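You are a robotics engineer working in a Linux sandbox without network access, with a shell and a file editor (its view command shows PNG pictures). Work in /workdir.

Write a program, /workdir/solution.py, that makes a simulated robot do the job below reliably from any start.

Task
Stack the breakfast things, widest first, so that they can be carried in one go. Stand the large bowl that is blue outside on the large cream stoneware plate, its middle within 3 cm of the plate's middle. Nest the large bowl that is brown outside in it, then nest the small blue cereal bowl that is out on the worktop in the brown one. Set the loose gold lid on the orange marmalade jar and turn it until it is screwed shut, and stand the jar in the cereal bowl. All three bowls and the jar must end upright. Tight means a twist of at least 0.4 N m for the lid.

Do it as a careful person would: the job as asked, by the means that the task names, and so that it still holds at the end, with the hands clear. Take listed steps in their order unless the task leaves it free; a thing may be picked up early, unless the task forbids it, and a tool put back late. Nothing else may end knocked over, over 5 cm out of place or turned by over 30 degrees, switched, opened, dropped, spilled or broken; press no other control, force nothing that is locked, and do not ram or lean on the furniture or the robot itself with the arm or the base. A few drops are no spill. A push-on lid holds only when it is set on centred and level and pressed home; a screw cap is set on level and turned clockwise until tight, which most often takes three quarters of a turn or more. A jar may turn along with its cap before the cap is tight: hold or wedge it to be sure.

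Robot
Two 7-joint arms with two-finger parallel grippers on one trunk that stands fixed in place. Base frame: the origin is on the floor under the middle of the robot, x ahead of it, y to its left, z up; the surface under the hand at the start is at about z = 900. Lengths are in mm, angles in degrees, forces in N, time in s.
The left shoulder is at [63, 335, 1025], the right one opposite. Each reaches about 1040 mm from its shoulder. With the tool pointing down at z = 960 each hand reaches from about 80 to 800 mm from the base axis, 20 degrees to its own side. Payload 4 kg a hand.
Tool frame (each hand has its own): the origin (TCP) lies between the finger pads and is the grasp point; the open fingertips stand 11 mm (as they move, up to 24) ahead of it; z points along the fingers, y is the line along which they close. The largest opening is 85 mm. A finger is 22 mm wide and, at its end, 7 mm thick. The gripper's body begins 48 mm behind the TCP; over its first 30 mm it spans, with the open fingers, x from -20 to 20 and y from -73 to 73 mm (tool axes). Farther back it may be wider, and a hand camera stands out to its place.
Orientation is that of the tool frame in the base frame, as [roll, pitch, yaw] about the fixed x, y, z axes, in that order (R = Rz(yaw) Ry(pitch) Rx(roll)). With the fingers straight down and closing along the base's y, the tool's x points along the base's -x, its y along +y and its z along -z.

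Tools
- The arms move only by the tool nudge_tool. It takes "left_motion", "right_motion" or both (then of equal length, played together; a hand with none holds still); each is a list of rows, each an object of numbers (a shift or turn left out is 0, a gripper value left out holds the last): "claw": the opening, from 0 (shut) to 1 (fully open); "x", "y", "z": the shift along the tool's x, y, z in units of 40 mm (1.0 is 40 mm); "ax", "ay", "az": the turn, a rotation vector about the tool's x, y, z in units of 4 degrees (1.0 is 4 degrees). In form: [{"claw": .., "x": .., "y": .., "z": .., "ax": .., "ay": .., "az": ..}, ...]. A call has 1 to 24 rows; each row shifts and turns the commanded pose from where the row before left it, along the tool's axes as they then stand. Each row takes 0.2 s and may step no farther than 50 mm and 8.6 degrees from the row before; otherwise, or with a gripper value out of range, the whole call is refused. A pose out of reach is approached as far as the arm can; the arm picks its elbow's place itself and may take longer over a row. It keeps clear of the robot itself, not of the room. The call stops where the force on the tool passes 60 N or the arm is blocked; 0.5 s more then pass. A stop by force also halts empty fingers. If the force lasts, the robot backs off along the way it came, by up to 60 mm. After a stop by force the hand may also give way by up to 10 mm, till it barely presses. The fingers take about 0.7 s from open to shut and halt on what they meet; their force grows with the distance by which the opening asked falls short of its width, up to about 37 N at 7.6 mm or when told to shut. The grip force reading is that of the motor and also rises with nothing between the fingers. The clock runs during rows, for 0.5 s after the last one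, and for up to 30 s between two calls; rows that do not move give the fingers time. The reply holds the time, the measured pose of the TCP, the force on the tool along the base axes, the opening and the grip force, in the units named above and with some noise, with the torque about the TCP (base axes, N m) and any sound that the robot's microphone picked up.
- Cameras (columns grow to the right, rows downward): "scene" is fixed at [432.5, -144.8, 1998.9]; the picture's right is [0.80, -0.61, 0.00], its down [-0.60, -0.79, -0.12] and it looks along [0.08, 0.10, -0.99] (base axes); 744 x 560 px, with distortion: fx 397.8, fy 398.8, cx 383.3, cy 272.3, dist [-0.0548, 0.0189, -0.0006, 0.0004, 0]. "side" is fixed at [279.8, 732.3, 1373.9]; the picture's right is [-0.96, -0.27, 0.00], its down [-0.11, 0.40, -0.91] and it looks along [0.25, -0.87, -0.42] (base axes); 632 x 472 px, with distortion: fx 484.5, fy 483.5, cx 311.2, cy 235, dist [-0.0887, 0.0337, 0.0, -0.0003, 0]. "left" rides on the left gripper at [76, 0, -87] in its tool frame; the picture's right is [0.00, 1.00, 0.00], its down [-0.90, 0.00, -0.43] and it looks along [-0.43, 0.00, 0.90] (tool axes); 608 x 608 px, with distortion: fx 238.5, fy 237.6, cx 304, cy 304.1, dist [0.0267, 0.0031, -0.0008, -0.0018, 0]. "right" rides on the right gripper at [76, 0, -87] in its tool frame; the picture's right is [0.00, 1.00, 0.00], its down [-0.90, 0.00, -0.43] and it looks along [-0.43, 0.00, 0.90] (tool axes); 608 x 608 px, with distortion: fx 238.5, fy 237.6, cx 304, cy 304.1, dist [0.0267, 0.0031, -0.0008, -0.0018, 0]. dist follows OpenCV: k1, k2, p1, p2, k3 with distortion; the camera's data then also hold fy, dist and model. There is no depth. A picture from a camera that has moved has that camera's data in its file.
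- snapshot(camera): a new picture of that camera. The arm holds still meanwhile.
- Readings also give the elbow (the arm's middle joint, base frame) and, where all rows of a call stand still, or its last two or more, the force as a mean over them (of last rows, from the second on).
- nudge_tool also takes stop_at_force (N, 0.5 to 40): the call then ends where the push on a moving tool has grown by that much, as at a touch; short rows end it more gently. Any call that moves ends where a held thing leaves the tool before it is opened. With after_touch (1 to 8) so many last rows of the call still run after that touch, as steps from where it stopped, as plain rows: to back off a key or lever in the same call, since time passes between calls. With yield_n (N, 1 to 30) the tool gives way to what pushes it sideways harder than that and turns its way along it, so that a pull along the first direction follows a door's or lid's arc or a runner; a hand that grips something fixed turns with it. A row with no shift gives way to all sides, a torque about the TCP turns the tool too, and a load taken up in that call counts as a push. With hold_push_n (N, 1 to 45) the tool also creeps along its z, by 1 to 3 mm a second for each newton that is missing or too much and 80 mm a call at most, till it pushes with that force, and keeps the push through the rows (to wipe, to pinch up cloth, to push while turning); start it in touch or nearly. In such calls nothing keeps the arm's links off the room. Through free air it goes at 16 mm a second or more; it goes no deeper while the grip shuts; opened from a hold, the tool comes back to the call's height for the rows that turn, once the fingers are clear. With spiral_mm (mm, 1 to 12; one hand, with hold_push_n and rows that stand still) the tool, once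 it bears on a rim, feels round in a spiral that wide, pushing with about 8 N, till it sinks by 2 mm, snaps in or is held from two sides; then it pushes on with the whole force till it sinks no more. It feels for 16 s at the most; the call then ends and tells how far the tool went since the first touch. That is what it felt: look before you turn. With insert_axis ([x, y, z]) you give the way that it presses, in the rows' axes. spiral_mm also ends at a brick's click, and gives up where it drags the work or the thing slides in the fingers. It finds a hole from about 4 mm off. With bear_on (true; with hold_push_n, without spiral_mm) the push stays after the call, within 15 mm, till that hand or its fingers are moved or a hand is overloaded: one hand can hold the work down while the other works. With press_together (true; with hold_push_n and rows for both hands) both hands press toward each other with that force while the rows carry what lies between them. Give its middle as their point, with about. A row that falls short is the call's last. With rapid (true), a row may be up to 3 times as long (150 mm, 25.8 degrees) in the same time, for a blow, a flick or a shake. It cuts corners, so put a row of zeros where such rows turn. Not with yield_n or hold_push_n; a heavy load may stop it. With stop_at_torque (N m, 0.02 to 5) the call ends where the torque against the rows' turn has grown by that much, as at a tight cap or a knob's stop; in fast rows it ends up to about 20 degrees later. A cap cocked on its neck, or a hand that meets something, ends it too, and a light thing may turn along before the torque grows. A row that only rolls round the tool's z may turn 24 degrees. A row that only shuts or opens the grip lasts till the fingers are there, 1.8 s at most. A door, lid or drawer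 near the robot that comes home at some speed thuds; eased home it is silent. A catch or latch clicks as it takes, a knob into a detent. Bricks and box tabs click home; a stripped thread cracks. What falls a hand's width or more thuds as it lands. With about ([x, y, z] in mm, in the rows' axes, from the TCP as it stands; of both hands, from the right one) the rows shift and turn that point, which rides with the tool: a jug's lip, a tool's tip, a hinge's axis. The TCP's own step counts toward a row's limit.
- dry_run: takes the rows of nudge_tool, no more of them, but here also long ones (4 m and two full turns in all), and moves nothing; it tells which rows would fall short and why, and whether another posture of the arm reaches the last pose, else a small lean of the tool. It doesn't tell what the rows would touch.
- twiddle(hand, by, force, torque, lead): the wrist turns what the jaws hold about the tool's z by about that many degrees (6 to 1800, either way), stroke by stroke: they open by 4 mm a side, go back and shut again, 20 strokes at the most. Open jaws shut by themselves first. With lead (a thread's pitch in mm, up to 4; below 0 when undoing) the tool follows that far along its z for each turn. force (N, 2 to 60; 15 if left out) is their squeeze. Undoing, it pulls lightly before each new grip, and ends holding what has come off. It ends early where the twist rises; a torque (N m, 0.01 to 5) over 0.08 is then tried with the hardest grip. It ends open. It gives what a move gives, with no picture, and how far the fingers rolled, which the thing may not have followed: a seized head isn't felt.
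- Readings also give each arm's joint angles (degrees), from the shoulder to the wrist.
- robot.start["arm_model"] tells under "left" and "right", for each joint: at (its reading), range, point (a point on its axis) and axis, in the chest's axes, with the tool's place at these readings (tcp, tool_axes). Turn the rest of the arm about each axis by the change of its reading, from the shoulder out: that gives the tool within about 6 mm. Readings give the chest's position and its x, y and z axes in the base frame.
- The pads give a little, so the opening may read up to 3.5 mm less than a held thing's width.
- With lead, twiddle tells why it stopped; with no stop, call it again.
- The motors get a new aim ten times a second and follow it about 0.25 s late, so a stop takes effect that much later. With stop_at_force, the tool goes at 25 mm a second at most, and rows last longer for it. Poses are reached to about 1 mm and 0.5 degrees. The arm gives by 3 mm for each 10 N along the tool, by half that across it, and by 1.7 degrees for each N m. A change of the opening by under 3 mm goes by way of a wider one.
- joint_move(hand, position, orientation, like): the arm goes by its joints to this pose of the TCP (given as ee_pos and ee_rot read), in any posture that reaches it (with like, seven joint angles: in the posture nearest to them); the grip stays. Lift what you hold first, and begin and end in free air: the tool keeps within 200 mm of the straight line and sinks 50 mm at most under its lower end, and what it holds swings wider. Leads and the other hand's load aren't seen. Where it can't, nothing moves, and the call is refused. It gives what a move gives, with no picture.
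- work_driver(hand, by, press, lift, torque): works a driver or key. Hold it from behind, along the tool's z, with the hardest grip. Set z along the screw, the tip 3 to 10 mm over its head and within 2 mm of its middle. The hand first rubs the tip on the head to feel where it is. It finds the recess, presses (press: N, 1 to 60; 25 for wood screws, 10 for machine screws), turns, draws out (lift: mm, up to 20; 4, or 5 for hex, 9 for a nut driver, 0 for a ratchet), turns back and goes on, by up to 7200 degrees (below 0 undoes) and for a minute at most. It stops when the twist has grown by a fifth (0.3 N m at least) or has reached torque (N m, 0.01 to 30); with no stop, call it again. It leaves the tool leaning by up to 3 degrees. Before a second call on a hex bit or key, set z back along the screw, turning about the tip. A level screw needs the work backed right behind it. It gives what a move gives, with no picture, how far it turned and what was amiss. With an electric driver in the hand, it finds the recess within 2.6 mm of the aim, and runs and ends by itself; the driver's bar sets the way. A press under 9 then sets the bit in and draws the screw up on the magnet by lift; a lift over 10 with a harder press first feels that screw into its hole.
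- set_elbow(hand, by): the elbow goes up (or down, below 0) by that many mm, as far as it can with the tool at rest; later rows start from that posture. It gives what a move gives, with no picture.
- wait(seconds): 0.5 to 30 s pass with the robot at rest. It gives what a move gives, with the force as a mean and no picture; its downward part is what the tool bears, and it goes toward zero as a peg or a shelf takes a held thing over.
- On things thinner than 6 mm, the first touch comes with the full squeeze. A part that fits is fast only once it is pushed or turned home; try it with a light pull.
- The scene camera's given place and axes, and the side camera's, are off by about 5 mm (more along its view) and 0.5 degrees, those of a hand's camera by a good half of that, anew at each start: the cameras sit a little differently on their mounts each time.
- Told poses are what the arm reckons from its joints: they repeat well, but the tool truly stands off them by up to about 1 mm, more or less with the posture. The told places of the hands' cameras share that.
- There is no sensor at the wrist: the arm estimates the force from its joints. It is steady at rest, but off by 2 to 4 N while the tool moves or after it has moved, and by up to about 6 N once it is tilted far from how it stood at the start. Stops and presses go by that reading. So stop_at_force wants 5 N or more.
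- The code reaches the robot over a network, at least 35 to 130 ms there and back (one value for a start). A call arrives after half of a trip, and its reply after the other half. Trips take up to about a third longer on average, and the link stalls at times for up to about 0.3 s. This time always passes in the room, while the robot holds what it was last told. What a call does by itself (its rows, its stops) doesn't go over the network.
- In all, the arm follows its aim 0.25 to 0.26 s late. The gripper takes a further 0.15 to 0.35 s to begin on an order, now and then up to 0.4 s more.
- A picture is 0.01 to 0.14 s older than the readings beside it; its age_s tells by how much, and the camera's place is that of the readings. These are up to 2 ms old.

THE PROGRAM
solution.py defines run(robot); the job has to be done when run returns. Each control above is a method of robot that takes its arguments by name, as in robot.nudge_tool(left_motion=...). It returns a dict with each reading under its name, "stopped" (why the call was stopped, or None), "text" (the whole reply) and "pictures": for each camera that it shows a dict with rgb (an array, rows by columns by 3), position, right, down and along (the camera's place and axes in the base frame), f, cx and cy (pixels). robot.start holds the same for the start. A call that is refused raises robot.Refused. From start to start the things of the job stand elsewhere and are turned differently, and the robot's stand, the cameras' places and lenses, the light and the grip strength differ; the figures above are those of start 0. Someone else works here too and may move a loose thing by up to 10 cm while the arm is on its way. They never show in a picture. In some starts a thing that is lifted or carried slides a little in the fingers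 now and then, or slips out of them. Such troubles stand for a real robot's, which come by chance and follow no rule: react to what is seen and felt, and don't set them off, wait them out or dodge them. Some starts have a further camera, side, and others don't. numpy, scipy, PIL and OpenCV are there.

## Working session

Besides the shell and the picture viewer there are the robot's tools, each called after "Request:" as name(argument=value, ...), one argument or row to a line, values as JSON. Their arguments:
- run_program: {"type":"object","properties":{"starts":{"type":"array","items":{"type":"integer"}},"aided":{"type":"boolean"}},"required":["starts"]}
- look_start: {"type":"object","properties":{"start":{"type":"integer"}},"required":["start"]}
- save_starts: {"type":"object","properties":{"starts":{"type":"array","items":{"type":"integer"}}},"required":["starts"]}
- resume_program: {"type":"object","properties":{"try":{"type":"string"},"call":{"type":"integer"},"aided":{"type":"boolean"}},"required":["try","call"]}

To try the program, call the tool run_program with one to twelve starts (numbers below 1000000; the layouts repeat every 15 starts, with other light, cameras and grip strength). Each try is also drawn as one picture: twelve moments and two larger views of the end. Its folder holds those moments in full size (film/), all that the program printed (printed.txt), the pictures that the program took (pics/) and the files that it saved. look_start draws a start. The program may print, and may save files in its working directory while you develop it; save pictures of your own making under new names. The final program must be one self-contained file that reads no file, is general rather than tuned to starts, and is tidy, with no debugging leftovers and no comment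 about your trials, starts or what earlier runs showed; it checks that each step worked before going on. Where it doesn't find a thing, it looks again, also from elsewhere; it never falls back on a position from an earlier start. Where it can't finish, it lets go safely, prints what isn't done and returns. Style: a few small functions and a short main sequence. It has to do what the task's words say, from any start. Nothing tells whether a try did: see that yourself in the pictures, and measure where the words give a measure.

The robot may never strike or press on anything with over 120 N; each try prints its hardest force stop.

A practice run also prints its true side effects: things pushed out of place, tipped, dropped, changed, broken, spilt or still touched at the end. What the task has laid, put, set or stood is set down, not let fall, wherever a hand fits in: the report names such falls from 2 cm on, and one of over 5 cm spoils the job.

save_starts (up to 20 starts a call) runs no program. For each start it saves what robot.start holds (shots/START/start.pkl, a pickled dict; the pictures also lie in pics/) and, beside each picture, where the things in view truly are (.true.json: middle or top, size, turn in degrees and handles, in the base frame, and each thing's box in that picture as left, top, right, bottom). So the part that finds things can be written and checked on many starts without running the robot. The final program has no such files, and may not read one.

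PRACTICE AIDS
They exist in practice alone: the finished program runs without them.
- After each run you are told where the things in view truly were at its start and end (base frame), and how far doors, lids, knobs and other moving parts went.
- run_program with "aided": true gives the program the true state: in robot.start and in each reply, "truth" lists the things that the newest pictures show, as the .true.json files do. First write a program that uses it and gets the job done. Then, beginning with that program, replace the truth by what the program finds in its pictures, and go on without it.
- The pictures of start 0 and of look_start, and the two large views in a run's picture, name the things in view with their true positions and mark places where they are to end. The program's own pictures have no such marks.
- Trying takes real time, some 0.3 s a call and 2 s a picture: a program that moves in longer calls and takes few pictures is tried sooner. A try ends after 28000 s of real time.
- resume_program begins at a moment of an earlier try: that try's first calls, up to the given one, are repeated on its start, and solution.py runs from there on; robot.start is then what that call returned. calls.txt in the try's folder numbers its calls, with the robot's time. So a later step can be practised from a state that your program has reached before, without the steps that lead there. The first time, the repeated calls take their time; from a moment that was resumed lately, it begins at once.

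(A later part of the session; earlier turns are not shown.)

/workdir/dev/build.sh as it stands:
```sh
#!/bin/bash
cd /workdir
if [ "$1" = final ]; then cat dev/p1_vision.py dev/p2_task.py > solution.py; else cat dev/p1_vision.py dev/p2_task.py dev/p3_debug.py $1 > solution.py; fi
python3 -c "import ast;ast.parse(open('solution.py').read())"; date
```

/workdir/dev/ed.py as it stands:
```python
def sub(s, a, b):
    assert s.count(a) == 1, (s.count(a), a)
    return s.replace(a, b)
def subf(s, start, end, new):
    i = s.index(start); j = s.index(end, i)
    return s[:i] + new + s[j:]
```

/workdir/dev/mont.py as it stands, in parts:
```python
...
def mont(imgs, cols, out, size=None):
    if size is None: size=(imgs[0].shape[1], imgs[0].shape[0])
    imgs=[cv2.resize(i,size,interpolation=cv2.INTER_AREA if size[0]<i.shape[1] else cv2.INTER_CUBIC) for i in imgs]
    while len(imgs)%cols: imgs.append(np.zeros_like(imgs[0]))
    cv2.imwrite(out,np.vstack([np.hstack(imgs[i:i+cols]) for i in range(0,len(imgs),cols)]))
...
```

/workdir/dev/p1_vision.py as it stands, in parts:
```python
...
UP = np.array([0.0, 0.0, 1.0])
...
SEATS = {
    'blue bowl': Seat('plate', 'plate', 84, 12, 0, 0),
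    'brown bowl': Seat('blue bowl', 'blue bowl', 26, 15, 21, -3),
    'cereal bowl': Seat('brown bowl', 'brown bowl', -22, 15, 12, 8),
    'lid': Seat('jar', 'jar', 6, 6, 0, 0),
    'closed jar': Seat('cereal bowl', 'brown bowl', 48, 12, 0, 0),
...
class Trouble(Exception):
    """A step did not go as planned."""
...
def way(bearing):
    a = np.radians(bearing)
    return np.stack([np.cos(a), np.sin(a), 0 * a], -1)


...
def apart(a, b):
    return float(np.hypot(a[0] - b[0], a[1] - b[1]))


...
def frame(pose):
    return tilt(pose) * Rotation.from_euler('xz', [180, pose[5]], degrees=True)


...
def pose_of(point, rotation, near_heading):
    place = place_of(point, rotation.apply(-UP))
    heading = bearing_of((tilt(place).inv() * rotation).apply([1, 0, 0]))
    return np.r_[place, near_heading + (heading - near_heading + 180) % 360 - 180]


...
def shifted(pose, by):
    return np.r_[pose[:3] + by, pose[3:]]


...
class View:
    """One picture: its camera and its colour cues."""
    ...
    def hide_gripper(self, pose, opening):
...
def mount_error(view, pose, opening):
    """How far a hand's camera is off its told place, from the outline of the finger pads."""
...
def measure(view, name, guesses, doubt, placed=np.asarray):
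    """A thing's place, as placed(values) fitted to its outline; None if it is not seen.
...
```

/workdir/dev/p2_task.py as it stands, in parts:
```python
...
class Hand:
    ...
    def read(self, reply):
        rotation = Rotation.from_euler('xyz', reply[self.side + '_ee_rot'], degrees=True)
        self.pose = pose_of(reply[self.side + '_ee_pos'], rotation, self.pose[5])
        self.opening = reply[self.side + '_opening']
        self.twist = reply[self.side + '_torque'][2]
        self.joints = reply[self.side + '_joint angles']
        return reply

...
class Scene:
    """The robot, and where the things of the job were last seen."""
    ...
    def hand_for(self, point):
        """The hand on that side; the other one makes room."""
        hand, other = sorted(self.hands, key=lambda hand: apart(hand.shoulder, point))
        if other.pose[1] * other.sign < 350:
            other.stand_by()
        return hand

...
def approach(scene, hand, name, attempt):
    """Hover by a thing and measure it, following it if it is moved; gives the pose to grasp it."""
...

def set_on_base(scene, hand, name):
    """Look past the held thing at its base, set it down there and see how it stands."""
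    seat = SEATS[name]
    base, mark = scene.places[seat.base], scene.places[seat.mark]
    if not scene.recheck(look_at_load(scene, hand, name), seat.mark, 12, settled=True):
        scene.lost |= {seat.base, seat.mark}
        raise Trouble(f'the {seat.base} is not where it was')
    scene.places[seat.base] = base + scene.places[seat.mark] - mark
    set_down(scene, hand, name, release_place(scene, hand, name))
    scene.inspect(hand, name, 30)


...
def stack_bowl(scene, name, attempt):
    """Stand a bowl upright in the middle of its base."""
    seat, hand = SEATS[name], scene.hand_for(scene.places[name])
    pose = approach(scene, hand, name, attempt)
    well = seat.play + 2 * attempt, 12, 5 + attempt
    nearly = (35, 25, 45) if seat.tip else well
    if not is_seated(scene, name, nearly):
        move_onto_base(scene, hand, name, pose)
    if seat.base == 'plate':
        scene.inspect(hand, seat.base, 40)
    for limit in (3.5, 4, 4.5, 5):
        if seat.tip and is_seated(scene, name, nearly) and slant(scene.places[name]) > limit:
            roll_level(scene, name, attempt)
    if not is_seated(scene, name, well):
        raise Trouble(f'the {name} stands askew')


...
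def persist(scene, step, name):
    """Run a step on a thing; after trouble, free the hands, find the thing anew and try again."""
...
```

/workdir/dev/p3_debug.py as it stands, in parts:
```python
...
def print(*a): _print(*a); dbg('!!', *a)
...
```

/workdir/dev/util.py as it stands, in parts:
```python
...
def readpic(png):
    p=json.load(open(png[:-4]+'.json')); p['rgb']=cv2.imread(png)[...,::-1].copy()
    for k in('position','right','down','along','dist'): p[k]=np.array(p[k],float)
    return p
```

View /workdir/tmp/ov.png

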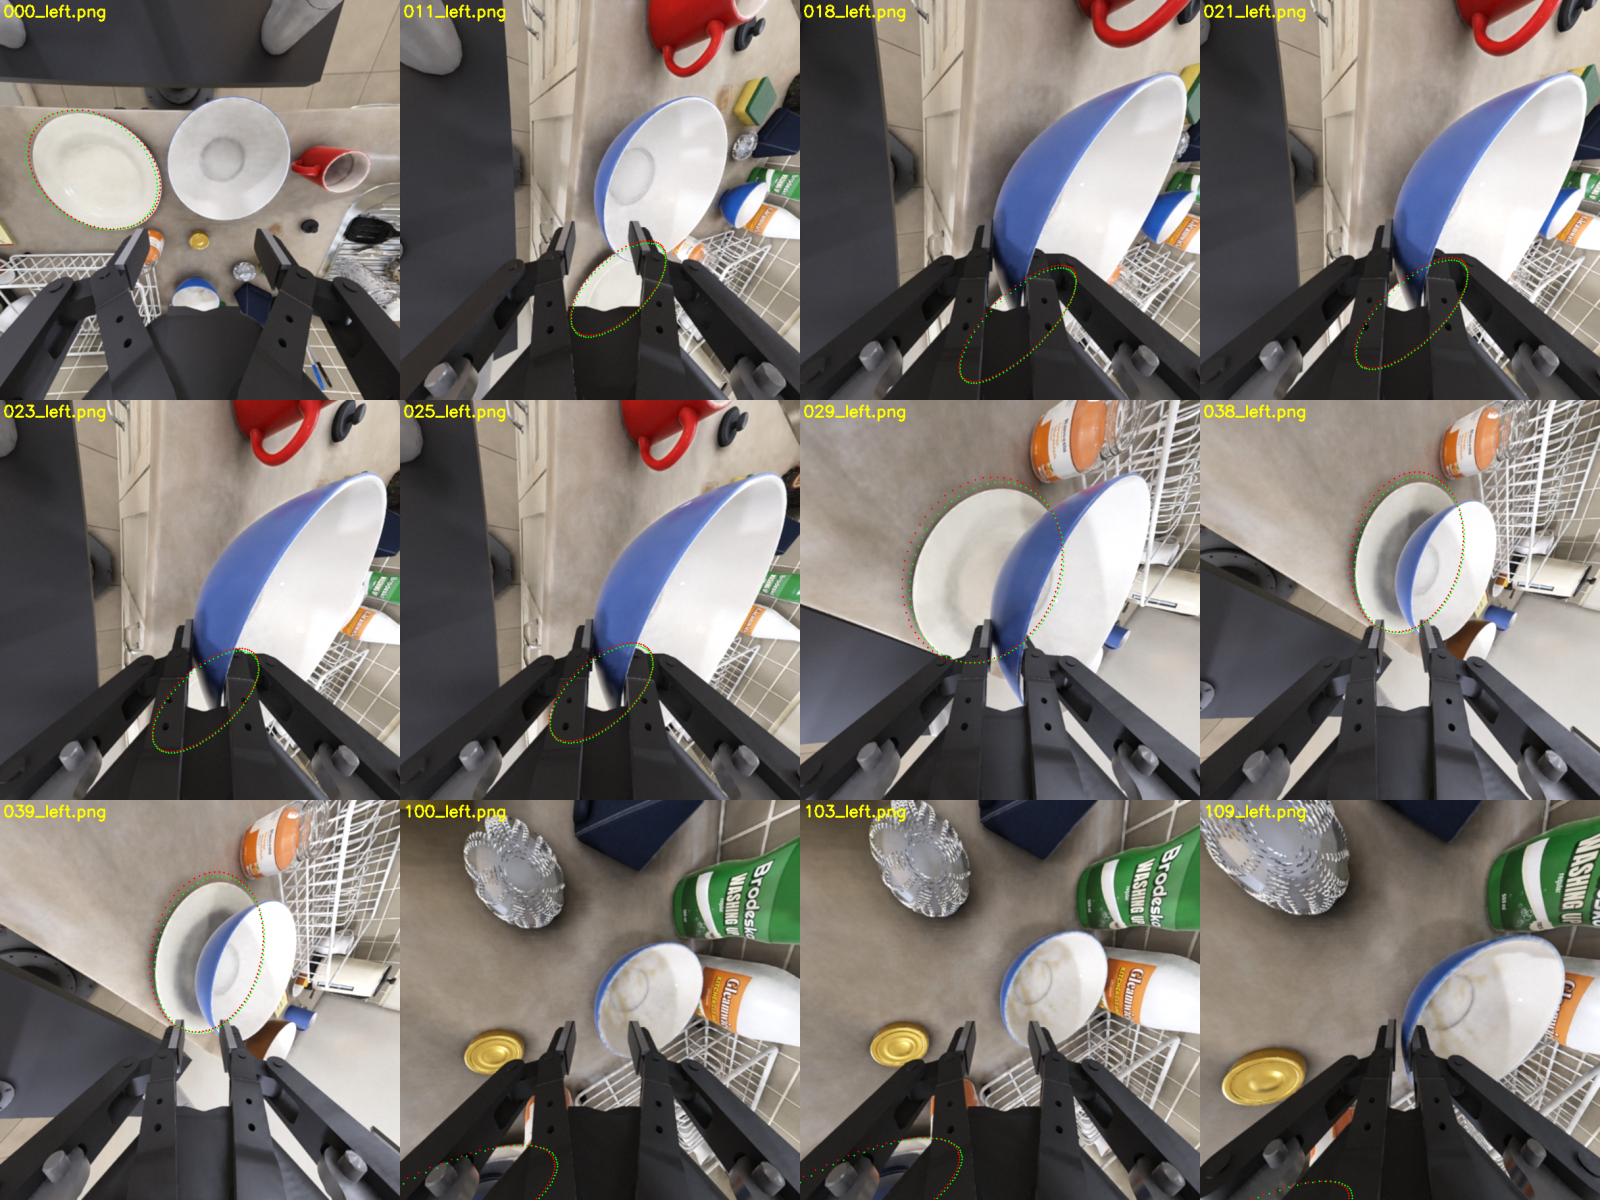

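Request:
run_program(
  starts=[112,113,114,2115,2116,2117,2118,2119,2120,2121,2122,2123],
)

```text
start 112: the program ran to its end; ended at 353 s after 219 calls; force stops 0; side effects: none; picture: runs/034_start112/film.png
truly, at the start (base frame, mm): serving bowl middle [420.0, 220.0, 950.0], turned -90.0 degrees; large stoneware plate middle [440.0, -50.0, 912.0], turned -90.0 degrees; serving bowl middle [375.0, -347.0, 950.0], turned -174.0 degrees; serving bowl top [420.0, 220.0, 908.0], turned -90.0 degrees; cereal bowl middle [788.0, 169.0, 934.0], turned 80.0 degrees; serving bowl brown top [375.0, -347.0, 908.0], turned -174.0 degrees; orange marmalade jar middle [630.0, 40.0, 951.0], turned -90.0 degrees; dirty bowl top [788.0, 169.0, 908.0], turned 80.0 degrees; mug middle [400.0, 432.0, 947.0], turned -90.0 degrees; lid middle [630.0, 180.0, 907.0], turned -90.0 degrees
truly, at the end (base frame, mm): serving bowl middle [434.0, -47.0, 958.0], turned -148.0 degrees; large stoneware plate middle [440.0, -50.0, 912.0], turned -90.0 degrees; serving bowl middle [433.0, -48.0, 983.0], turned -171.0 degrees; serving bowl top [434.0, -47.0, 916.0], turned -148.0 degrees; cereal bowl middle [426.0, -43.0, 975.0], turned 22.0 degrees; serving bowl brown top [433.0, -49.0, 941.0], turned -171.0 degrees; orange marmalade jar middle [427.0, -42.0, 1000.0], turned -91.0 degrees; dirty bowl top [426.0, -44.0, 949.0], turned 22.0 degrees; mug middle [400.0, 432.0, 947.0], turned -90.0 degrees; lid middle [428.0, -41.0, 1048.0], turned 2.0 degrees; notepad middle [597.0, -420.0, 904.0], turned -90.0 degrees; sink plug middle [580.0, 495.0, 914.0], turned -90.0 degrees; mug middle [625.0, -590.0, 947.0], turned -120.0 degrees
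truly, parts that move: washing-up liquid flip lid turns from 0 (shut) to 150 (open) degrees: -0 at the start, -0 to -0 on the way, -0 at the end; spray bottle trigger turns from 0 (shut) to 20 (open) degrees: -0 at the start, -0 to -0 on the way, -0 at the end
All done.

start 113: the program ran to its end; ended at 440 s after 270 calls; force stops 0; side effects: none; picture: runs/034_start113/film.png
truly, at the start (base frame, mm): serving bowl middle [377.0, 232.0, 950.0], turned -88.0 degrees; large stoneware plate middle [440.0, -50.0, 912.0], turned -90.0 degrees; serving bowl middle [405.0, -319.0, 950.0], turned 7.0 degrees; serving bowl top [377.0, 232.0, 908.0], turned -88.0 degrees; cereal bowl middle [790.0, 158.0, 934.0], turned 21.0 degrees; serving bowl brown top [405.0, -319.0, 908.0], turned 7.0 degrees; orange marmalade jar middle [630.0, 40.0, 951.0], turned -90.0 degrees; dirty bowl top [790.0, 158.0, 908.0], turned 21.0 degrees; mug middle [400.0, 432.0, 947.0], turned -90.0 degrees; lid middle [630.0, 180.0, 907.0], turned -90.0 degrees
truly, at the end (base frame, mm): serving bowl middle [437.0, -49.0, 958.0], turned -133.0 degrees; large stoneware plate middle [440.0, -50.0, 912.0], turned -90.0 degrees; serving bowl middle [436.0, -49.0, 985.0], turned 82.0 degrees; serving bowl top [437.0, -49.0, 916.0], turned -133.0 degrees; cereal bowl middle [437.0, -49.0, 977.0], turned 30.0 degrees; serving bowl brown top [436.0, -49.0, 943.0], turned 82.0 degrees; orange marmalade jar middle [438.0, -48.0, 1002.0], turned -91.0 degrees; dirty bowl top [437.0, -49.0, 951.0], turned 30.0 degrees; mug middle [400.0, 432.0, 947.0], turned -90.0 degrees; lid middle [438.0, -49.0, 1050.0], turned 3.0 degrees; notepad middle [597.0, -420.0, 904.0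], turned -90.0 degrees; sink plug middle [580.0, 495.0, 914.0], turned -90.0 degrees; mug middle [625.0, -590.0, 947.0], turned -120.0 degrees
truly, parts that move: washing-up liquid flip lid turns from 0 (shut) to 150 (open) degrees: -0 at the start, -0 to -0 on the way, -0 at the end; spray bottle trigger turns from 0 (shut) to 20 (open) degrees: -0 at the start, -0 to -0 on the way, -0 at the end; wall cupboard light button slides from 0 (shut) to 2 (open) mm: -0 at the start, -0 to -0 on the way, -0 at the end
Trouble: the brown bowl has slid in the fingers
Trouble: the cereal bowl does not sit well in the fingers
All done.

start 114: the program ran to its end; ended at 499 s after 301 calls; force stops 0; side effects: none; picture: runs/034_start114/film.png
truly, at the start (base frame, mm): serving bowl middle [398.0, 225.0, 950.0], turned -96.0 degrees; large stoneware plate middle [390.0, -50.0, 912.0], turned -90.0 degrees; serving bowl middle [354.0, -373.0, 950.0], turned -86.0 degrees; serving bowl top [398.0, 225.0, 908.0], turned -96.0 degrees; cereal bowl middle [748.0, 157.0, 934.0], turned 170.0 degrees; serving bowl brown top [354.0, -373.0, 908.0], turned -86.0 degrees; orange marmalade jar middle [591.0, 274.0, 951.0], turned 2.0 degrees; dirty bowl top [748.0, 157.0, 908.0], turned 170.0 degrees; mug middle [350.0, 432.0, 947.0], turned -90.0 degrees; lid middle [580.0, 180.0, 907.0], turned -90.0 degrees
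truly, at the end (base frame, mm): serving bowl middle [402.0, -21.0, 958.0], turned -136.0 degrees; large stoneware plate middle [390.0, -47.0, 912.0], turned -90.0 degrees; serving bowl middle [401.0, -22.0, 980.0], turned -75.0 degrees; serving bowl top [402.0, -21.0, 916.0], turned -136.0 degrees; cereal bowl middle [398.0, -19.0, 972.0], turned 152.0 degrees; serving bowl brown top [400.0, -23.0, 938.0], turned -75.0 degrees; orange marmalade jar middle [398.0, -19.0, 997.0], turned -4.0 degrees; dirty bowl top [398.0, -20.0, 946.0], turned 152.0 degrees; mug middle [350.0, 432.0, 947.0], turned -90.0 degrees; notepad middle [547.0, -420.0, 904.0], turned -90.0 degrees; sink plug middle [530.0, 495.0, 914.0], turned -90.0 degrees; lid middle [399.0, -17.0, 1045.0], turned 9.0 degrees; mug middle [575.0, -590.0, 947.0], turned -120.0 degrees; sponge middle [652.0, 413.0, 916.0]; block of cheese middle [672.0, -449.0, 924.0], turned -70.0 degrees; saucer middle [672.0, -447.0, 910.0], turned -90.0 degrees
truly, parts that move: washing-up liquid flip lid turns from 0 (shut) to 150 (open) degrees: -0 at the start, -0 to -0 on the way, -0 at the end; spray bottle trigger turns from 0 (shut) to 20 (open) degrees: -0 at the start, -0 to -0 on the way, -0 at the end
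Trouble: the blue bowl is not where it was
Trouble: the cereal bowl is not where it was
All done.

start 2115: the program ran to its end; ended at 370 s after 224 calls; force stops 0; side effects: none; picture: runs/034_start2115/film.png
truly, at the start (base frame, mm): serving bowl middle [420.0, 170.0, 950.0], turned -90.0 degrees; large stoneware plate middle [440.0, -100.0, 912.0], turned -90.0 degrees; serving bowl middle [420.0, -380.0, 950.0], turned -90.0 degrees; serving bowl top [420.0, 170.0, 908.0], turned -90.0 degrees; cereal bowl middle [821.0, 100.0, 934.0], turned -83.0 degrees; serving bowl brown top [420.0, -380.0, 908.0], turned -90.0 degrees; orange marmalade jar middle [630.0, -10.0, 951.0], turned -90.0 degrees; dirty bowl top [821.0, 100.0, 908.0], turned -83.0 degrees; mug middle [400.0, 382.0, 947.0], turned -90.0 degrees; lid middle [630.0, 130.0, 907.0], turned -90.0 degrees
truly, at the end (base frame, mm): serving bowl middle [440.0, -95.0, 958.0], turned -133.0 degrees; large stoneware plate middle [440.0, -100.0, 912.0], turned -90.0 degrees; serving bowl middle [439.0, -95.0, 981.0], turned -74.0 degrees; cereal bowl middle [436.0, -93.0, 973.0], turned -104.0 degrees; serving bowl brown top [438.0, -95.0, 939.0], turned -74.0 degrees; orange marmalade jar middle [437.0, -92.0, 999.0], turned -90.0 degrees; dirty bowl top [435.0, -93.0, 947.0], turned -104.0 degrees; mug middle [400.0, 382.0, 947.0], turned -90.0 degrees; lid middle [438.0, -92.0, 1047.0], turned 7.0 degrees; sink plug middle [580.0, 445.0, 914.0], turned -90.0 degrees; notepad middle [597.0, -470.0, 904.0], turned -90.0 degrees
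truly, parts that move: spray bottle trigger turns from 0 (shut) to 20 (open) degrees: -0 at the start, -0 to -0 on the way, -0 at the end; washing-up liquid flip lid turns from 0 (shut) to 150 (open) degrees: -0 at the start, -0 to -0 on the way, -0 at the end; wall cupboard light button slides from 0 (shut) to 2 (open) mm: -0 at the start, -0 to -0 on the way, -0 at the end
All done.

start 2116: the program ran to its end; ended at 357 s after 222 calls; force stops 0; side effects: none; picture: runs/034_start2116/film.png
truly, at the start (base frame, mm): serving bowl middle [457.0, 231.0, 950.0], turned -91.0 degrees; large stoneware plate middle [427.0, -60.0, 912.0], turned 85.0 degrees; serving bowl middle [411.0, -441.0, 950.0], turned 9.0 degrees; serving bowl top [457.0, 231.0, 908.0], turned -91.0 degrees; cereal bowl middle [793.0, 174.0, 934.0], turned -88.0 degrees; serving bowl brown top [411.0, -441.0, 908.0], turned 9.0 degrees; orange marmalade jar middle [630.0, 40.0, 951.0], turned -90.0 degrees; dirty bowl top [793.0, 174.0, 908.0], turned -88.0 degrees; mug middle [400.0, 432.0, 947.0], turned -90.0 degrees; lid middle [630.0, 180.0, 907.0], turned -90.0 degrees
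truly, at the end (base frame, mm): serving bowl middle [425.0, -54.0, 958.0], turned -91.0 degrees; large stoneware plate middle [427.0, -60.0, 912.0], turned 85.0 degrees; serving bowl middle [425.0, -55.0, 983.0], turned 32.0 degrees; serving bowl top [425.0, -54.0, 916.0], turned -91.0 degrees; cereal bowl middle [428.0, -59.0, 975.0], turned -109.0 degrees; serving bowl brown top [424.0, -55.0, 941.0], turned 32.0 degrees; orange marmalade jar middle [428.0, -58.0, 1000.0], turned -94.0 degrees; dirty bowl top [427.0, -59.0, 949.0], turned -109.0 degrees; mug middle [400.0, 432.0, 947.0], turned -90.0 degrees; lid middle [429.0, -57.0, 1048.0], turned -3.0 degrees; notepad middle [597.0, -420.0, 904.0], turned -90.0 degrees; sink plug middle [580.0, 495.0, 914.0], turned -90.0 degrees; mug middle [625.0, -590.0, 947.0], turned -120.0 degrees
truly, parts that move: washing-up liquid flip lid turns from 0 (shut) to 150 (open) degrees: -0 at the start, -0 to -0 on the way, -0 at the end; spray bottle trigger turns from 0 (shut) to 20 (open) degrees: -0 at the start, -0 to -0 on the way, -0 at the end; wall cupboard light button slides from 0 (shut) to 2 (open) mm: -0 at the start, -0 to -0 on the way, -0 at the end; top drawer slides from 0 (shut) to 575 (open) mm: 0 at the start, 0 to 0 on the way, 0 at the end
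All done.

start 2117: the program ran to its end; ended at 381 s after 234 calls; force stops 0; side effects: none; picture: runs/034_start2117/film.png
truly, at the start (base frame, mm): serving bowl middle [470.0, 270.0, 950.0], turned -90.0 degrees; large stoneware plate middle [490.0, 0.0, 912.0], turned -90.0 degrees; serving bowl middle [470.0, -280.0, 950.0], turned -90.0 degrees; serving bowl top [470.0, 270.0, 908.0], turned -90.0 degrees; cereal bowl middle [808.0, 250.0, 934.0], turned 93.0 degrees; serving bowl brown top [470.0, -280.0, 908.0], turned -90.0 degrees; orange marmalade jar middle [680.0, 90.0, 951.0], turned -90.0 degrees; dirty bowl top [808.0, 250.0, 908.0], turned 93.0 degrees; mug middle [450.0, 482.0, 947.0], turned -90.0 degrees
truly, at the end (base frame, mm): serving bowl middle [494.0, 8.0, 958.0], turned -98.0 degrees; large stoneware plate middle [490.0, 0.0, 912.0], turned -90.0 degrees; serving bowl middle [493.0, 8.0, 987.0], turned -71.0 degrees; serving bowl top [494.0, 8.0, 916.0], turned -98.0 degrees; cereal bowl middle [494.0, 7.0, 979.0], turned 71.0 degrees; serving bowl brown top [492.0, 8.0, 945.0], turned -71.0 degrees; orange marmalade jar middle [494.0, 8.0, 1004.0], turned -90.0 degrees; dirty bowl top [493.0, 7.0, 953.0], turned 71.0 degrees; mug middle [450.0, 482.0, 947.0], turned -90.0 degrees; lid middle [495.0, 8.0, 1052.0], turned 8.0 degrees; notepad middle [647.0, -370.0, 904.0], turned -90.0 degrees; dish brush middle [450.0, -650.0, 920.0], turned -90.0 degrees; sink plug middle [630.0, 545.0, 914.0], turned -90.0 degrees
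truly, parts that move: spray bottle trigger turns from 0 (shut) to 20 (open) degrees: -0 at the start, -0 to -0 on the way, -0 at the end; washing-up liquid flip lid turns from 0 (shut) to 150 (open) degrees: -0 at the start, -0 to -0 on the way, -0 at the end; wall cupboard light button slides from 0 (shut) to 2 (open) mm: -0 at the start, -0 to -0 on the way, -0 at the end
All done.

start 2118: the program ran to its end; ended at 375 s after 221 calls; force stops 0; side effects: none; picture: runs/034_start2118/film.png
truly, at the start (base frame, mm): serving bowl middle [340.0, 183.0, 950.0], turned -95.0 degrees; large stoneware plate middle [390.0, -100.0, 912.0], turned -90.0 degrees; serving bowl middle [364.0, -439.0, 950.0], turned 95.0 degrees; serving bowl top [340.0, 183.0, 908.0], turned -95.0 degrees; cereal bowl middle [775.0, 120.0, 934.0], turned -90.0 degrees; serving bowl brown top [364.0, -439.0, 908.0], turned 95.0 degrees; orange marmalade jar middle [580.0, -10.0, 951.0], turned -90.0 degrees; dirty bowl top [775.0, 120.0, 908.0], turned -90.0 degrees; lid middle [580.0, 130.0, 907.0], turned -90.0 degrees; mug middle [350.0, 382.0, 947.0], turned -90.0 degrees
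truly, at the end (base frame, mm): serving bowl middle [391.0, -95.0, 958.0], turned -142.0 degrees; large stoneware plate middle [390.0, -100.0, 912.0], turned -90.0 degrees; serving bowl middle [391.0, -96.0, 981.0], turned 119.0 degrees; cereal bowl middle [391.0, -96.0, 973.0], turned -110.0 degrees; serving bowl brown top [390.0, -96.0, 939.0], turned 119.0 degrees; orange marmalade jar middle [392.0, -94.0, 999.0], turned -91.0 degrees; dirty bowl top [391.0, -96.0, 947.0], turned -110.0 degrees; mug middle [350.0, 382.0, 947.0], turned -90.0 degrees; lid middle [392.0, -94.0, 1047.0], turned 4.0 degrees; sink plug middle [530.0, 445.0, 914.0], turned -90.0 degrees; notepad middle [547.0, -470.0, 904.0], turned -90.0 degrees; sponge middle [652.0, 363.0, 916.0]; mug middle [575.0, -640.0, 947.0], turned -120.0 degrees; block of cheese middle [672.0, -499.0, 924.0], turned -70.0 degrees
truly, parts that move: washing-up liquid flip lid turns from 0 (shut) to 150 (open) degrees: -0 at the start, -0 to -0 on the way, -0 at the end; spray bottle trigger turns from 0 (shut) to 20 (open) degrees: -0 at the start, -0 to -0 on the way, -0 at the end
All done.

start 2119: the program ran to its end; ended at 424 s after 268 calls; force stops 0; side effects: none; picture: runs/034_start2119/film.png
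truly, at the start (base frame, mm): serving bowl middle [470.0, 220.0, 950.0], turned -90.0 degrees; large stoneware plate middle [468.0, -63.0, 912.0], turned 88.0 degrees; serving bowl middle [450.0, -415.0, 950.0], turned -176.0 degrees; serving bowl top [470.0, 220.0, 908.0], turned -90.0 degrees; cereal bowl middle [850.0, 154.0, 934.0], turned 162.0 degrees; serving bowl brown top [450.0, -415.0, 908.0], turned -176.0 degrees; orange marmalade jar middle [680.0, 40.0, 951.0], turned -90.0 degrees; dirty bowl top [850.0, 154.0, 908.0], turned 162.0 degrees; mug middle [450.0, 432.0, 947.0], turned -90.0 degrees
truly, at the end (base frame, mm): serving bowl middle [467.0, -55.0, 958.0], turned -118.0 degrees; large stoneware plate middle [468.0, -63.0, 912.0], turned 88.0 degrees; serving bowl middle [465.0, -56.0, 987.0], turned -150.0 degrees; serving bowl top [467.0, -55.0, 916.0], turned -118.0 degrees; cereal bowl middle [461.0, -54.0, 979.0], turned 143.0 degrees; serving bowl brown top [464.0, -56.0, 945.0], turned -150.0 degrees; orange marmalade jar middle [462.0, -54.0, 1004.0], turned -97.0 degrees; dirty bowl top [461.0, -54.0, 953.0], turned 143.0 degrees; mug middle [450.0, 432.0, 947.0], turned -90.0 degrees; lid middle [464.0, -53.0, 1052.0], turned -5.0 degrees; notepad middle [647.0, -420.0, 904.0], turned -90.0 degrees; sink plug middle [630.0, 495.0, 914.0], turned -90.0 degrees
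truly, parts that move: washing-up liquid flip lid turns from 0 (shut) to 150 (open) degrees: -0 at the start, -0 to -0 on the way, -0 at the end; spray bottle trigger turns from 0 (shut) to 20 (open) degrees: -0 at the start, -0 to -0 on the way, -0 at the end
Trouble: the closed jar has slid in the fingers
All done.

start 2120: the program ran to its end; ended at 381 s after 249 calls; force stops 0; side effects: none; picture: runs/034_start2120/film.png
truly, at the start (base frame, mm): serving bowl middle [359.0, 234.0, 950.0], turned 92.0 degrees; large stoneware plate middle [390.0, -50.0, 912.0], turned -90.0 degrees; serving bowl middle [339.0, -441.0, 950.0], turned -97.0 degrees; serving bowl top [359.0, 234.0, 908.0], turned 92.0 degrees; cereal bowl middle [730.0, 181.0, 934.0], turned 12.0 degrees; serving bowl brown top [339.0, -441.0, 908.0], turned -97.0 degrees; orange marmalade jar middle [580.0, 40.0, 951.0], turned -90.0 degrees; dirty bowl top [730.0, 181.0, 908.0], turned 12.0 degrees; lid middle [580.0, 180.0, 907.0], turned -90.0 degrees; mug middle [350.0, 432.0, 947.0], turned -90.0 degrees
truly, at the end (base frame, mm): serving bowl middle [389.0, -45.0, 958.0], turned 29.0 degrees; large stoneware plate middle [390.0, -50.0, 912.0], turned -90.0 degrees; serving bowl middle [389.0, -46.0, 983.0], turned -74.0 degrees; serving bowl top [389.0, -45.0, 916.0], turned 29.0 degrees; cereal bowl middle [388.0, -42.0, 975.0], turned -9.0 degrees; serving bowl brown top [389.0, -46.0, 941.0], turned -74.0 degrees; orange marmalade jar middle [389.0, -39.0, 1001.0], turned -95.0 degrees; dirty bowl top [388.0, -42.0, 949.0], turned -9.0 degrees; mug middle [350.0, 432.0, 947.0], turned -90.0 degrees; lid middle [389.0, -41.0, 1049.0], turned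 -2.0 degrees; notepad middle [547.0, -420.0, 904.0], turned -90.0 degrees; sink plug middle [530.0, 495.0, 914.0], turned -90.0 degrees; mug middle [575.0, -590.0, 947.0], turned -120.0 degrees; sponge middle [652.0, 413.0, 916.0]; block of cheese middle [672.0, -449.0, 924.0], turned -70.0 degrees; saucer middle [672.0, -447.0, 910.0], turned -90.0 degrees
truly, parts that move: washing-up liquid flip lid turns from 0 (shut) to 150 (open) degrees: -0 at the start, -0 to -0 on the way, -0 at the end; spray bottle trigger turns from 0 (shut) to 20 (open) degrees: -0 at the start, -0 to -0 on the way, -0 at the end
All done.

start 2121: the program ran to its end; ended at 362 s after 225 calls; force stops 0; side effects: none; picture: runs/034_start2121/film.png
truly, at the start (base frame, mm): serving bowl middle [420.0, 220.0, 950.0], turned -90.0 degrees; large stoneware plate middle [440.0, -50.0, 912.0], turned -90.0 degrees; serving bowl middle [387.0, -353.0, 950.0], turned 156.0 degrees; serving bowl top [420.0, 220.0, 908.0], turned -90.0 degrees; cereal bowl middle [801.0, 180.0, 934.0], turned -12.0 degrees; serving bowl brown top [387.0, -353.0, 908.0], turned 156.0 degrees; orange marmalade jar middle [630.0, 40.0, 951.0], turned -90.0 degrees; dirty bowl top [801.0, 180.0, 908.0], turned -12.0 degrees; mug middle [400.0, 432.0, 947.0], turned -90.0 degrees; lid middle [630.0, 180.0, 907.0], turned -90.0 degrees
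truly, at the end (base frame, mm): serving bowl middle [438.0, -50.0, 958.0], turned -138.0 degrees; large stoneware plate middle [440.0, -50.0, 912.0], turned -90.0 degrees; serving bowl middle [439.0, -50.0, 982.0], turned 164.0 degrees; serving bowl top [438.0, -50.0, 916.0], turned -138.0 degrees; cereal bowl middle [437.0, -49.0, 974.0], turned -30.0 degrees; serving bowl brown top [439.0, -50.0, 940.0], turned 164.0 degrees; orange marmalade jar middle [436.0, -49.0, 1000.0], turned -90.0 degrees; dirty bowl top [437.0, -49.0, 948.0], turned -30.0 degrees; mug middle [400.0, 432.0, 947.0], turned -90.0 degrees; lid middle [436.0, -49.0, 1048.0], turned 10.0 degrees; notepad middle [597.0, -420.0, 904.0], turned -90.0 degrees; sink plug middle [580.0, 495.0, 914.0], turned -90.0 degrees; mug middle [625.0, -590.0, 947.0], turned -120.0 degrees
truly, parts that move: washing-up liquid flip lid turns from 0 (shut) to 150 (open) degrees: -0 at the start, -0 to -0 on the way, -0 at the end; spray bottle trigger turns from 0 (shut) to 20 (open) degrees: -0 at the start, -0 to -0 on the way, -0 at the end
All done.

start 2122: the program ran to its end; ended at 361 s after 218 calls; force stops 0; side effects: none; picture: runs/034_start2122/film.png
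truly, at the start (base frame, mm): serving bowl middle [420.0, 220.0, 950.0], turned -90.0 degrees; large stoneware plate middle [440.0, -50.0, 912.0], turned -90.0 degrees; serving bowl middle [375.0, -347.0, 950.0], turned -174.0 degrees; serving bowl top [420.0, 220.0, 908.0], turned -90.0 degrees; cereal bowl middle [788.0, 169.0, 934.0], turned 80.0 degrees; serving bowl brown top [375.0, -347.0, 908.0], turned -174.0 degrees; orange marmalade jar middle [630.0, 40.0, 951.0], turned -90.0 degrees; dirty bowl top [788.0, 169.0, 908.0], turned 80.0 degrees; mug middle [400.0, 432.0, 947.0], turned -90.0 degrees; lid middle [630.0, 180.0, 907.0], turned -90.0 degrees
truly, at the end (base frame, mm): serving bowl middle [435.0, -45.0, 958.0], turned -140.0 degrees; large stoneware plate middle [440.0, -50.0, 912.0], turned -90.0 degrees; serving bowl middle [434.0, -45.0, 987.0], turned -168.0 degrees; cereal bowl middle [427.0, -43.0, 979.0], turned 67.0 degrees; serving bowl brown top [432.0, -45.0, 945.0], turned -168.0 degrees; orange marmalade jar middle [428.0, -43.0, 1004.0], turned -92.0 degrees; dirty bowl top [427.0, -44.0, 953.0], turned 67.0 degrees; mug middle [400.0, 432.0, 947.0], turned -90.0 degrees; lid middle [430.0, -43.0, 1052.0], turned 1.0 degrees; notepad middle [597.0, -420.0, 904.0], turned -90.0 degrees; sink plug middle [580.0, 495.0, 914.0], turned -90.0 degrees; mug middle [625.0, -590.0, 947.0], turned -120.0 degrees
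truly, parts that move: washing-up liquid flip lid turns from 0 (shut) to 150 (open) degrees: -0 at the start, -0 to -0 on the way, -0 at the end; spray bottle trigger turns from 0 (shut) to 20 (open) degrees: -0 at the start, -0 to -0 on the way, -0 at the end
All done.

start 2123: the program ran to its end; ended at 383 s after 226 calls; force stops 0; side effects: none; picture: runs/034_start2123/film.png
truly, at the start (base frame, mm): serving bowl middle [377.0, 232.0, 950.0], turned -88.0 degrees; large stoneware plate middle [440.0, -50.0, 912.0], turned -90.0 degrees; serving bowl middle [405.0, -319.0, 950.0], turned 7.0 degrees; serving bowl top [377.0, 232.0, 908.0], turned -88.0 degrees; cereal bowl middle [790.0, 158.0, 934.0], turned 21.0 degrees; serving bowl brown top [405.0, -319.0, 908.0], turned 7.0 degrees; orange marmalade jar middle [630.0, 40.0, 951.0], turned -90.0 degrees; dirty bowl top [790.0, 158.0, 908.0], turned 21.0 degrees; mug middle [400.0, 432.0, 947.0], turned -90.0 degrees; lid middle [630.0, 180.0, 907.0], turned -90.0 degrees
truly, at the end (base frame, mm): serving bowl middle [439.0, -48.0, 958.0], turned -152.0 degrees; large stoneware plate middle [440.0, -50.0, 912.0], turned -90.0 degrees; serving bowl middle [439.0, -49.0, 980.0], turned 27.0 degrees; serving bowl top [439.0, -48.0, 916.0], turned -152.0 degrees; cereal bowl middle [432.0, -46.0, 972.0], turned 10.0 degrees; serving bowl brown top [438.0, -49.0, 938.0], turned 27.0 degrees; orange marmalade jar middle [434.0, -46.0, 997.0], turned -95.0 degrees; dirty bowl top [432.0, -47.0, 946.0], turned 10.0 degrees; mug middle [400.0, 432.0, 947.0], turned -90.0 degrees; lid middle [434.0, -45.0, 1045.0], turned -2.0 degrees; notepad middle [597.0, -420.0, 904.0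], turned -90.0 degrees; sink plug middle [580.0, 495.0, 914.0], turned -90.0 degrees; mug middle [625.0, -590.0, 947.0], turned -120.0 degrees
truly, parts that move: washing-up liquid flip lid turns from 0 (shut) to 150 (open) degrees: -0 at the start, -0 to -0 on the way, -0 at the end; spray bottle trigger turns from 0 (shut) to 20 (open) degrees: -0 at the start, -0 to -0 on the way, -0 at the end
All done.
```

```bash
cd /workdir && cat > dev/mp.py <<'EOF'
# montage of a run's own pictures: mp.py run first last [size]
import sys,glob; sys.path.insert(0,'dev')
from util import *; from mont import mont
F=sorted(glob.glob(f'runs/{sys.argv[1]}/pics/*.png'))[int(sys.argv[2]):int(sys.argv[3])]; ims=[]
for f in F:
    im=cv2.imread(f); cv2.putText(im,f.split('/')[-1][:-4],(5,40),0,1.3,(0,255,255),3); ims.append(im)
s=int(sys.argv[4]) if len(sys.argv)>4 else 260
mont(ims,1560//s,'tmp/ov.png',(s,s))
EOF
python3 dev/mp.py 034_start114 3 39
```

```text
(no output)
```

View /workdir/tmp/ov.png

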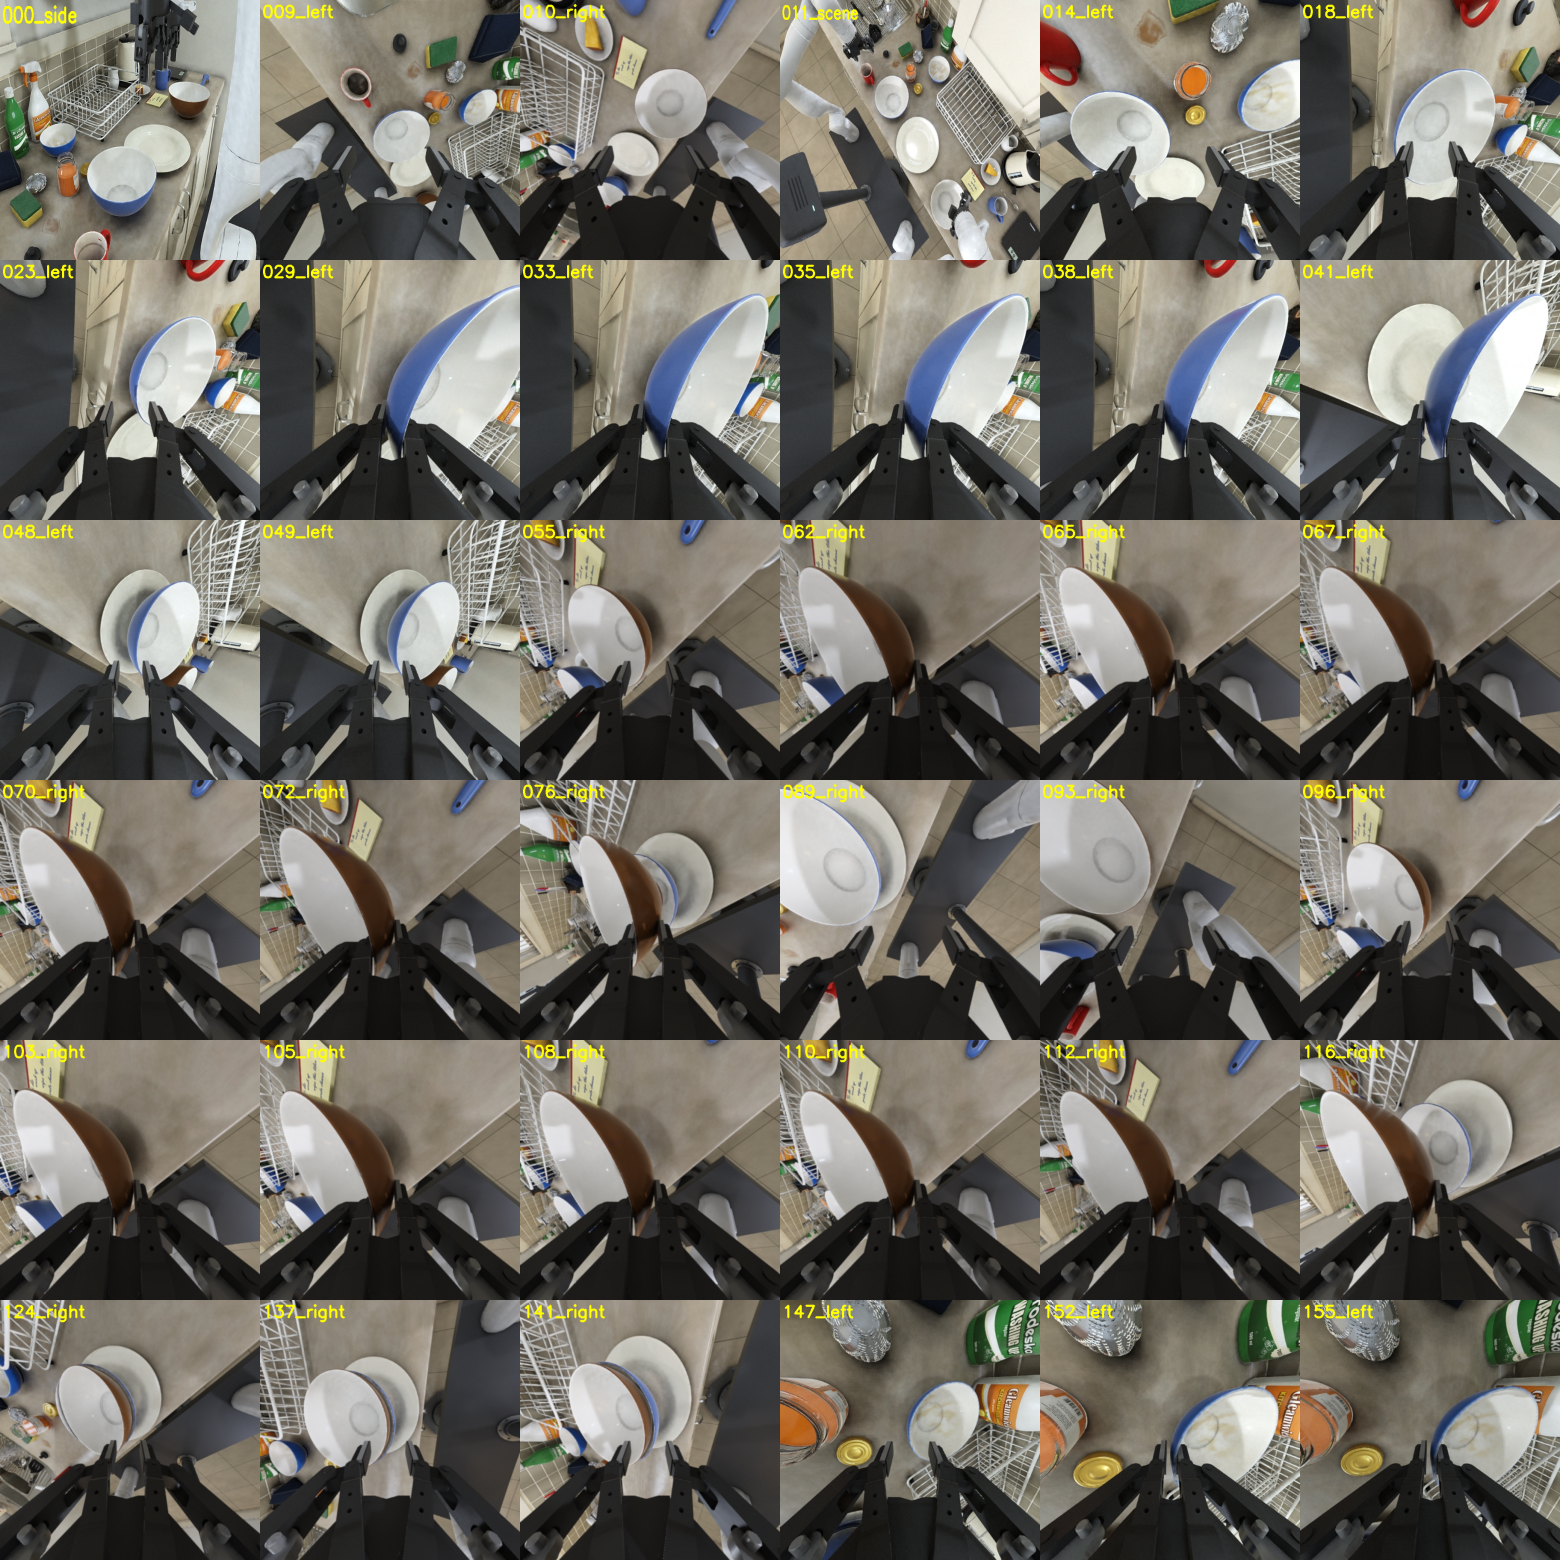

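```bash
cd /workdir && cat > tmp/m114.py <<'EOF'
import sys,glob; sys.path.insert(0,'dev')
from util import readpic
exec(open('dev/p1_vision.py').read())
np.set_printoptions(precision=1,suppress=True)
run='runs/034_start114/pics/'
def V(f,op):
    p=readpic(run+f+'.png'); v=View(p)
    M=np.array([p['right'],p['down'],p['along']]).T@np.array([[0,1,0],[-.9,0,-.43],[-.43,0,.9]])/np.array([.99745,1,.99745])
    pose=pose_of(p['position']-M@[76,0,-87],Rotation.from_matrix(M),0); side=f.split('_')[1]
    if side not in MT: MT[side]=mount_error(v,pose,85.1)
    v.eye+=frame(pose).apply(MT[side]); v.hide_gripper(pose,op); return v,pose
MT={}; V('000_left',85); V('000_right',85)
for f,op in(('048_left',28),('089_right',85),('116_right',15)):
    v,_=V(f,op); print(f,measure(v,'blue bowl',[[392,-48,1008,0,0],[400,-22,1008,0,0]],[10,10,2,1,1]))
v,pose=V('076_right',15); print(pose)
print(measure(v,'brown bowl',[np.r_[np.array([390,-50,1158])-105*np.sin(np.radians(s))*UP-105*(1-np.cos(np.radians(s)))*way(40),s*way(130)[:2]] for s in range(10,50,5)],[10,10,10,10,10]))
EOF
python3 tmp/m114.py; ls runs/034_start114/pics/*.png | wc -l; python3 dev/mp.py 034_start114 -24 -6 260
```

```text
048_left [ 387.4  -50.7 1008.8   -0.2   -0.2]
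089_right [ 397.6  -18.4 1007.    -0.2   -0.5]
116_right None
[ 311.9 -114.8 1127.1   23.4  -27.5  -49.8]
[ 392.9  -47.5 1118.6   -8.2    9.2]
78
```

View /workdir/tmp/ov.png

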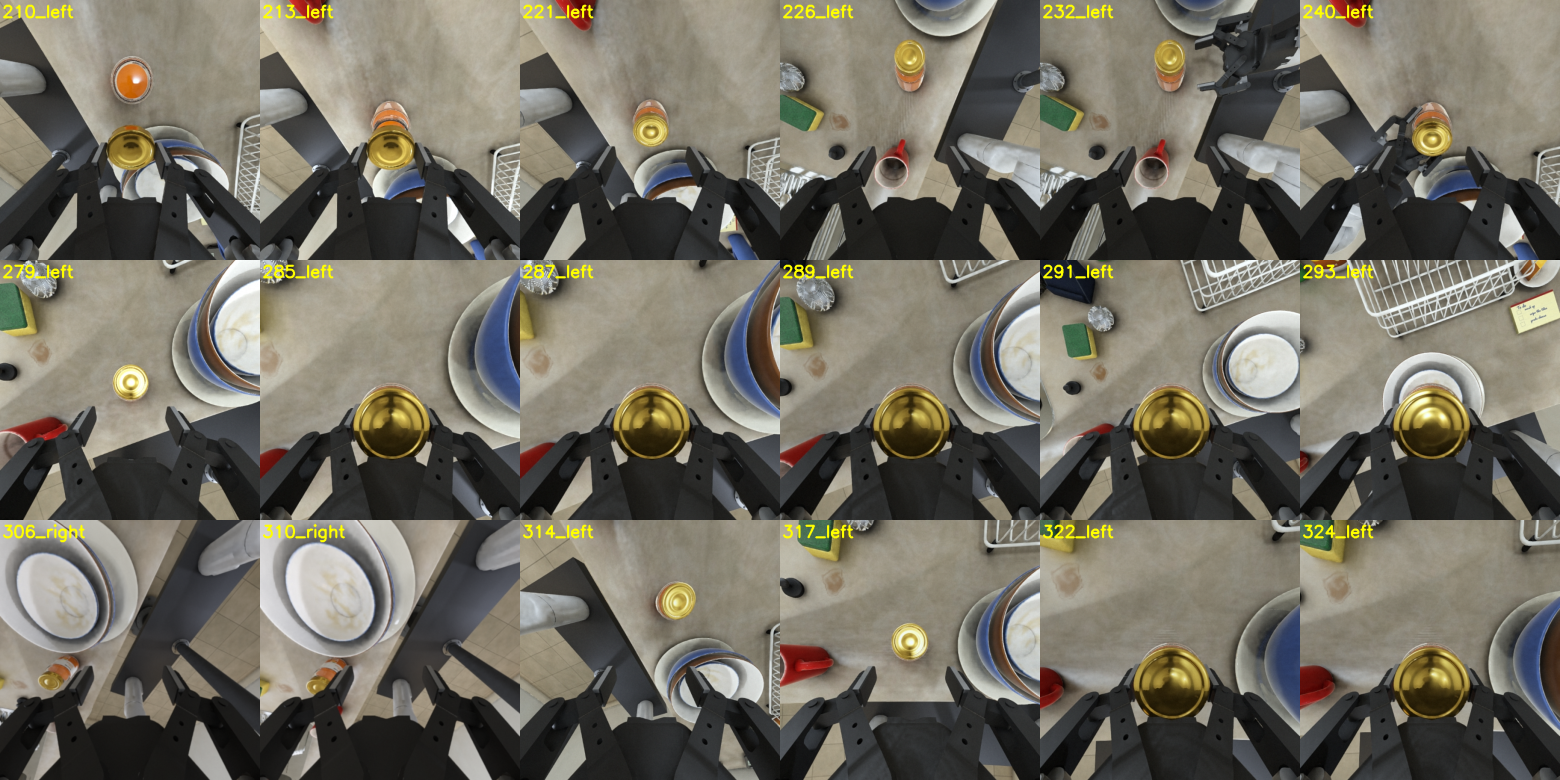

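```bash
cd /workdir && cp dev/p2_task.py dev/p2_task.bak034 && cat > tmp/e4.py <<'EOF'
import sys; sys.path.insert(0,'dev')
from ed import *
s=open('dev/p2_task.py').read()
s=sub(s,'''def set_on_base(scene, hand, name):
''','''def pushed_aside(scene, name):
    """Whether this is the bowl on the plate, and no longer in its middle."""
    return name == 'blue bowl' and apart(scene.places[name], scene.places['plate']) > 19


def set_on_base(scene, hand, name):
''')
s=sub(s,'''    scene.places[seat.base] = base + scene.places[seat.mark] - mark
''','''    scene.places[seat.base] = base + scene.places[seat.mark] - mark
    if pushed_aside(scene, seat.base):
        raise Trouble(f'the {seat.base} has been pushed aside')
''')
s=sub(s,'''    seat, hand = SEATS[name], scene.hand_for(scene.places[name])
    pose = approach(scene, hand, name, attempt)
    well = seat.play + 2 * attempt, 12, 5 + attempt
''','''    seat = SEATS[name]
    if pushed_aside(scene, seat.base) and not persist(scene, stack_bowl, seat.base):
        raise Trouble(f'the {seat.base} stays off the middle')
    hand = scene.hand_for(scene.places[name])
    pose = approach(scene, hand, name, attempt)
    well = seat.play + attempt, 12, 5 + attempt
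''')
open('dev/p2_task.py','w').write(s)
EOF
python3 tmp/e4.py; cat > dev/x3.py <<'EOF'

def _run(robot):
    global release_place, is_seated
    scene = Scene(robot)
    rp, seated = release_place, is_seated
    off = 24 * way(float(robot.start['left_ee_pos'][0]) * 77 % 360)
    release_place = lambda *a: shifted(rp(*a), off)
    is_seated = lambda s, n, l: seated(s, n, (40, 20, 20))
    persist(scene, stack_bowl, 'blue bowl')
    release_place, is_seated = rp, seated
    print('off', np.round(scene.places['blue bowl'][:2] - scene.places['plate'][:2]))
    scene.places['blue bowl'][:2] = scene.places['plate'][:2]
    print(persist(scene, stack_bowl, 'brown bowl'))
EOF
dev/build.sh dev/x3.py
```

```text
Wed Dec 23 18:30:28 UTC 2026
```

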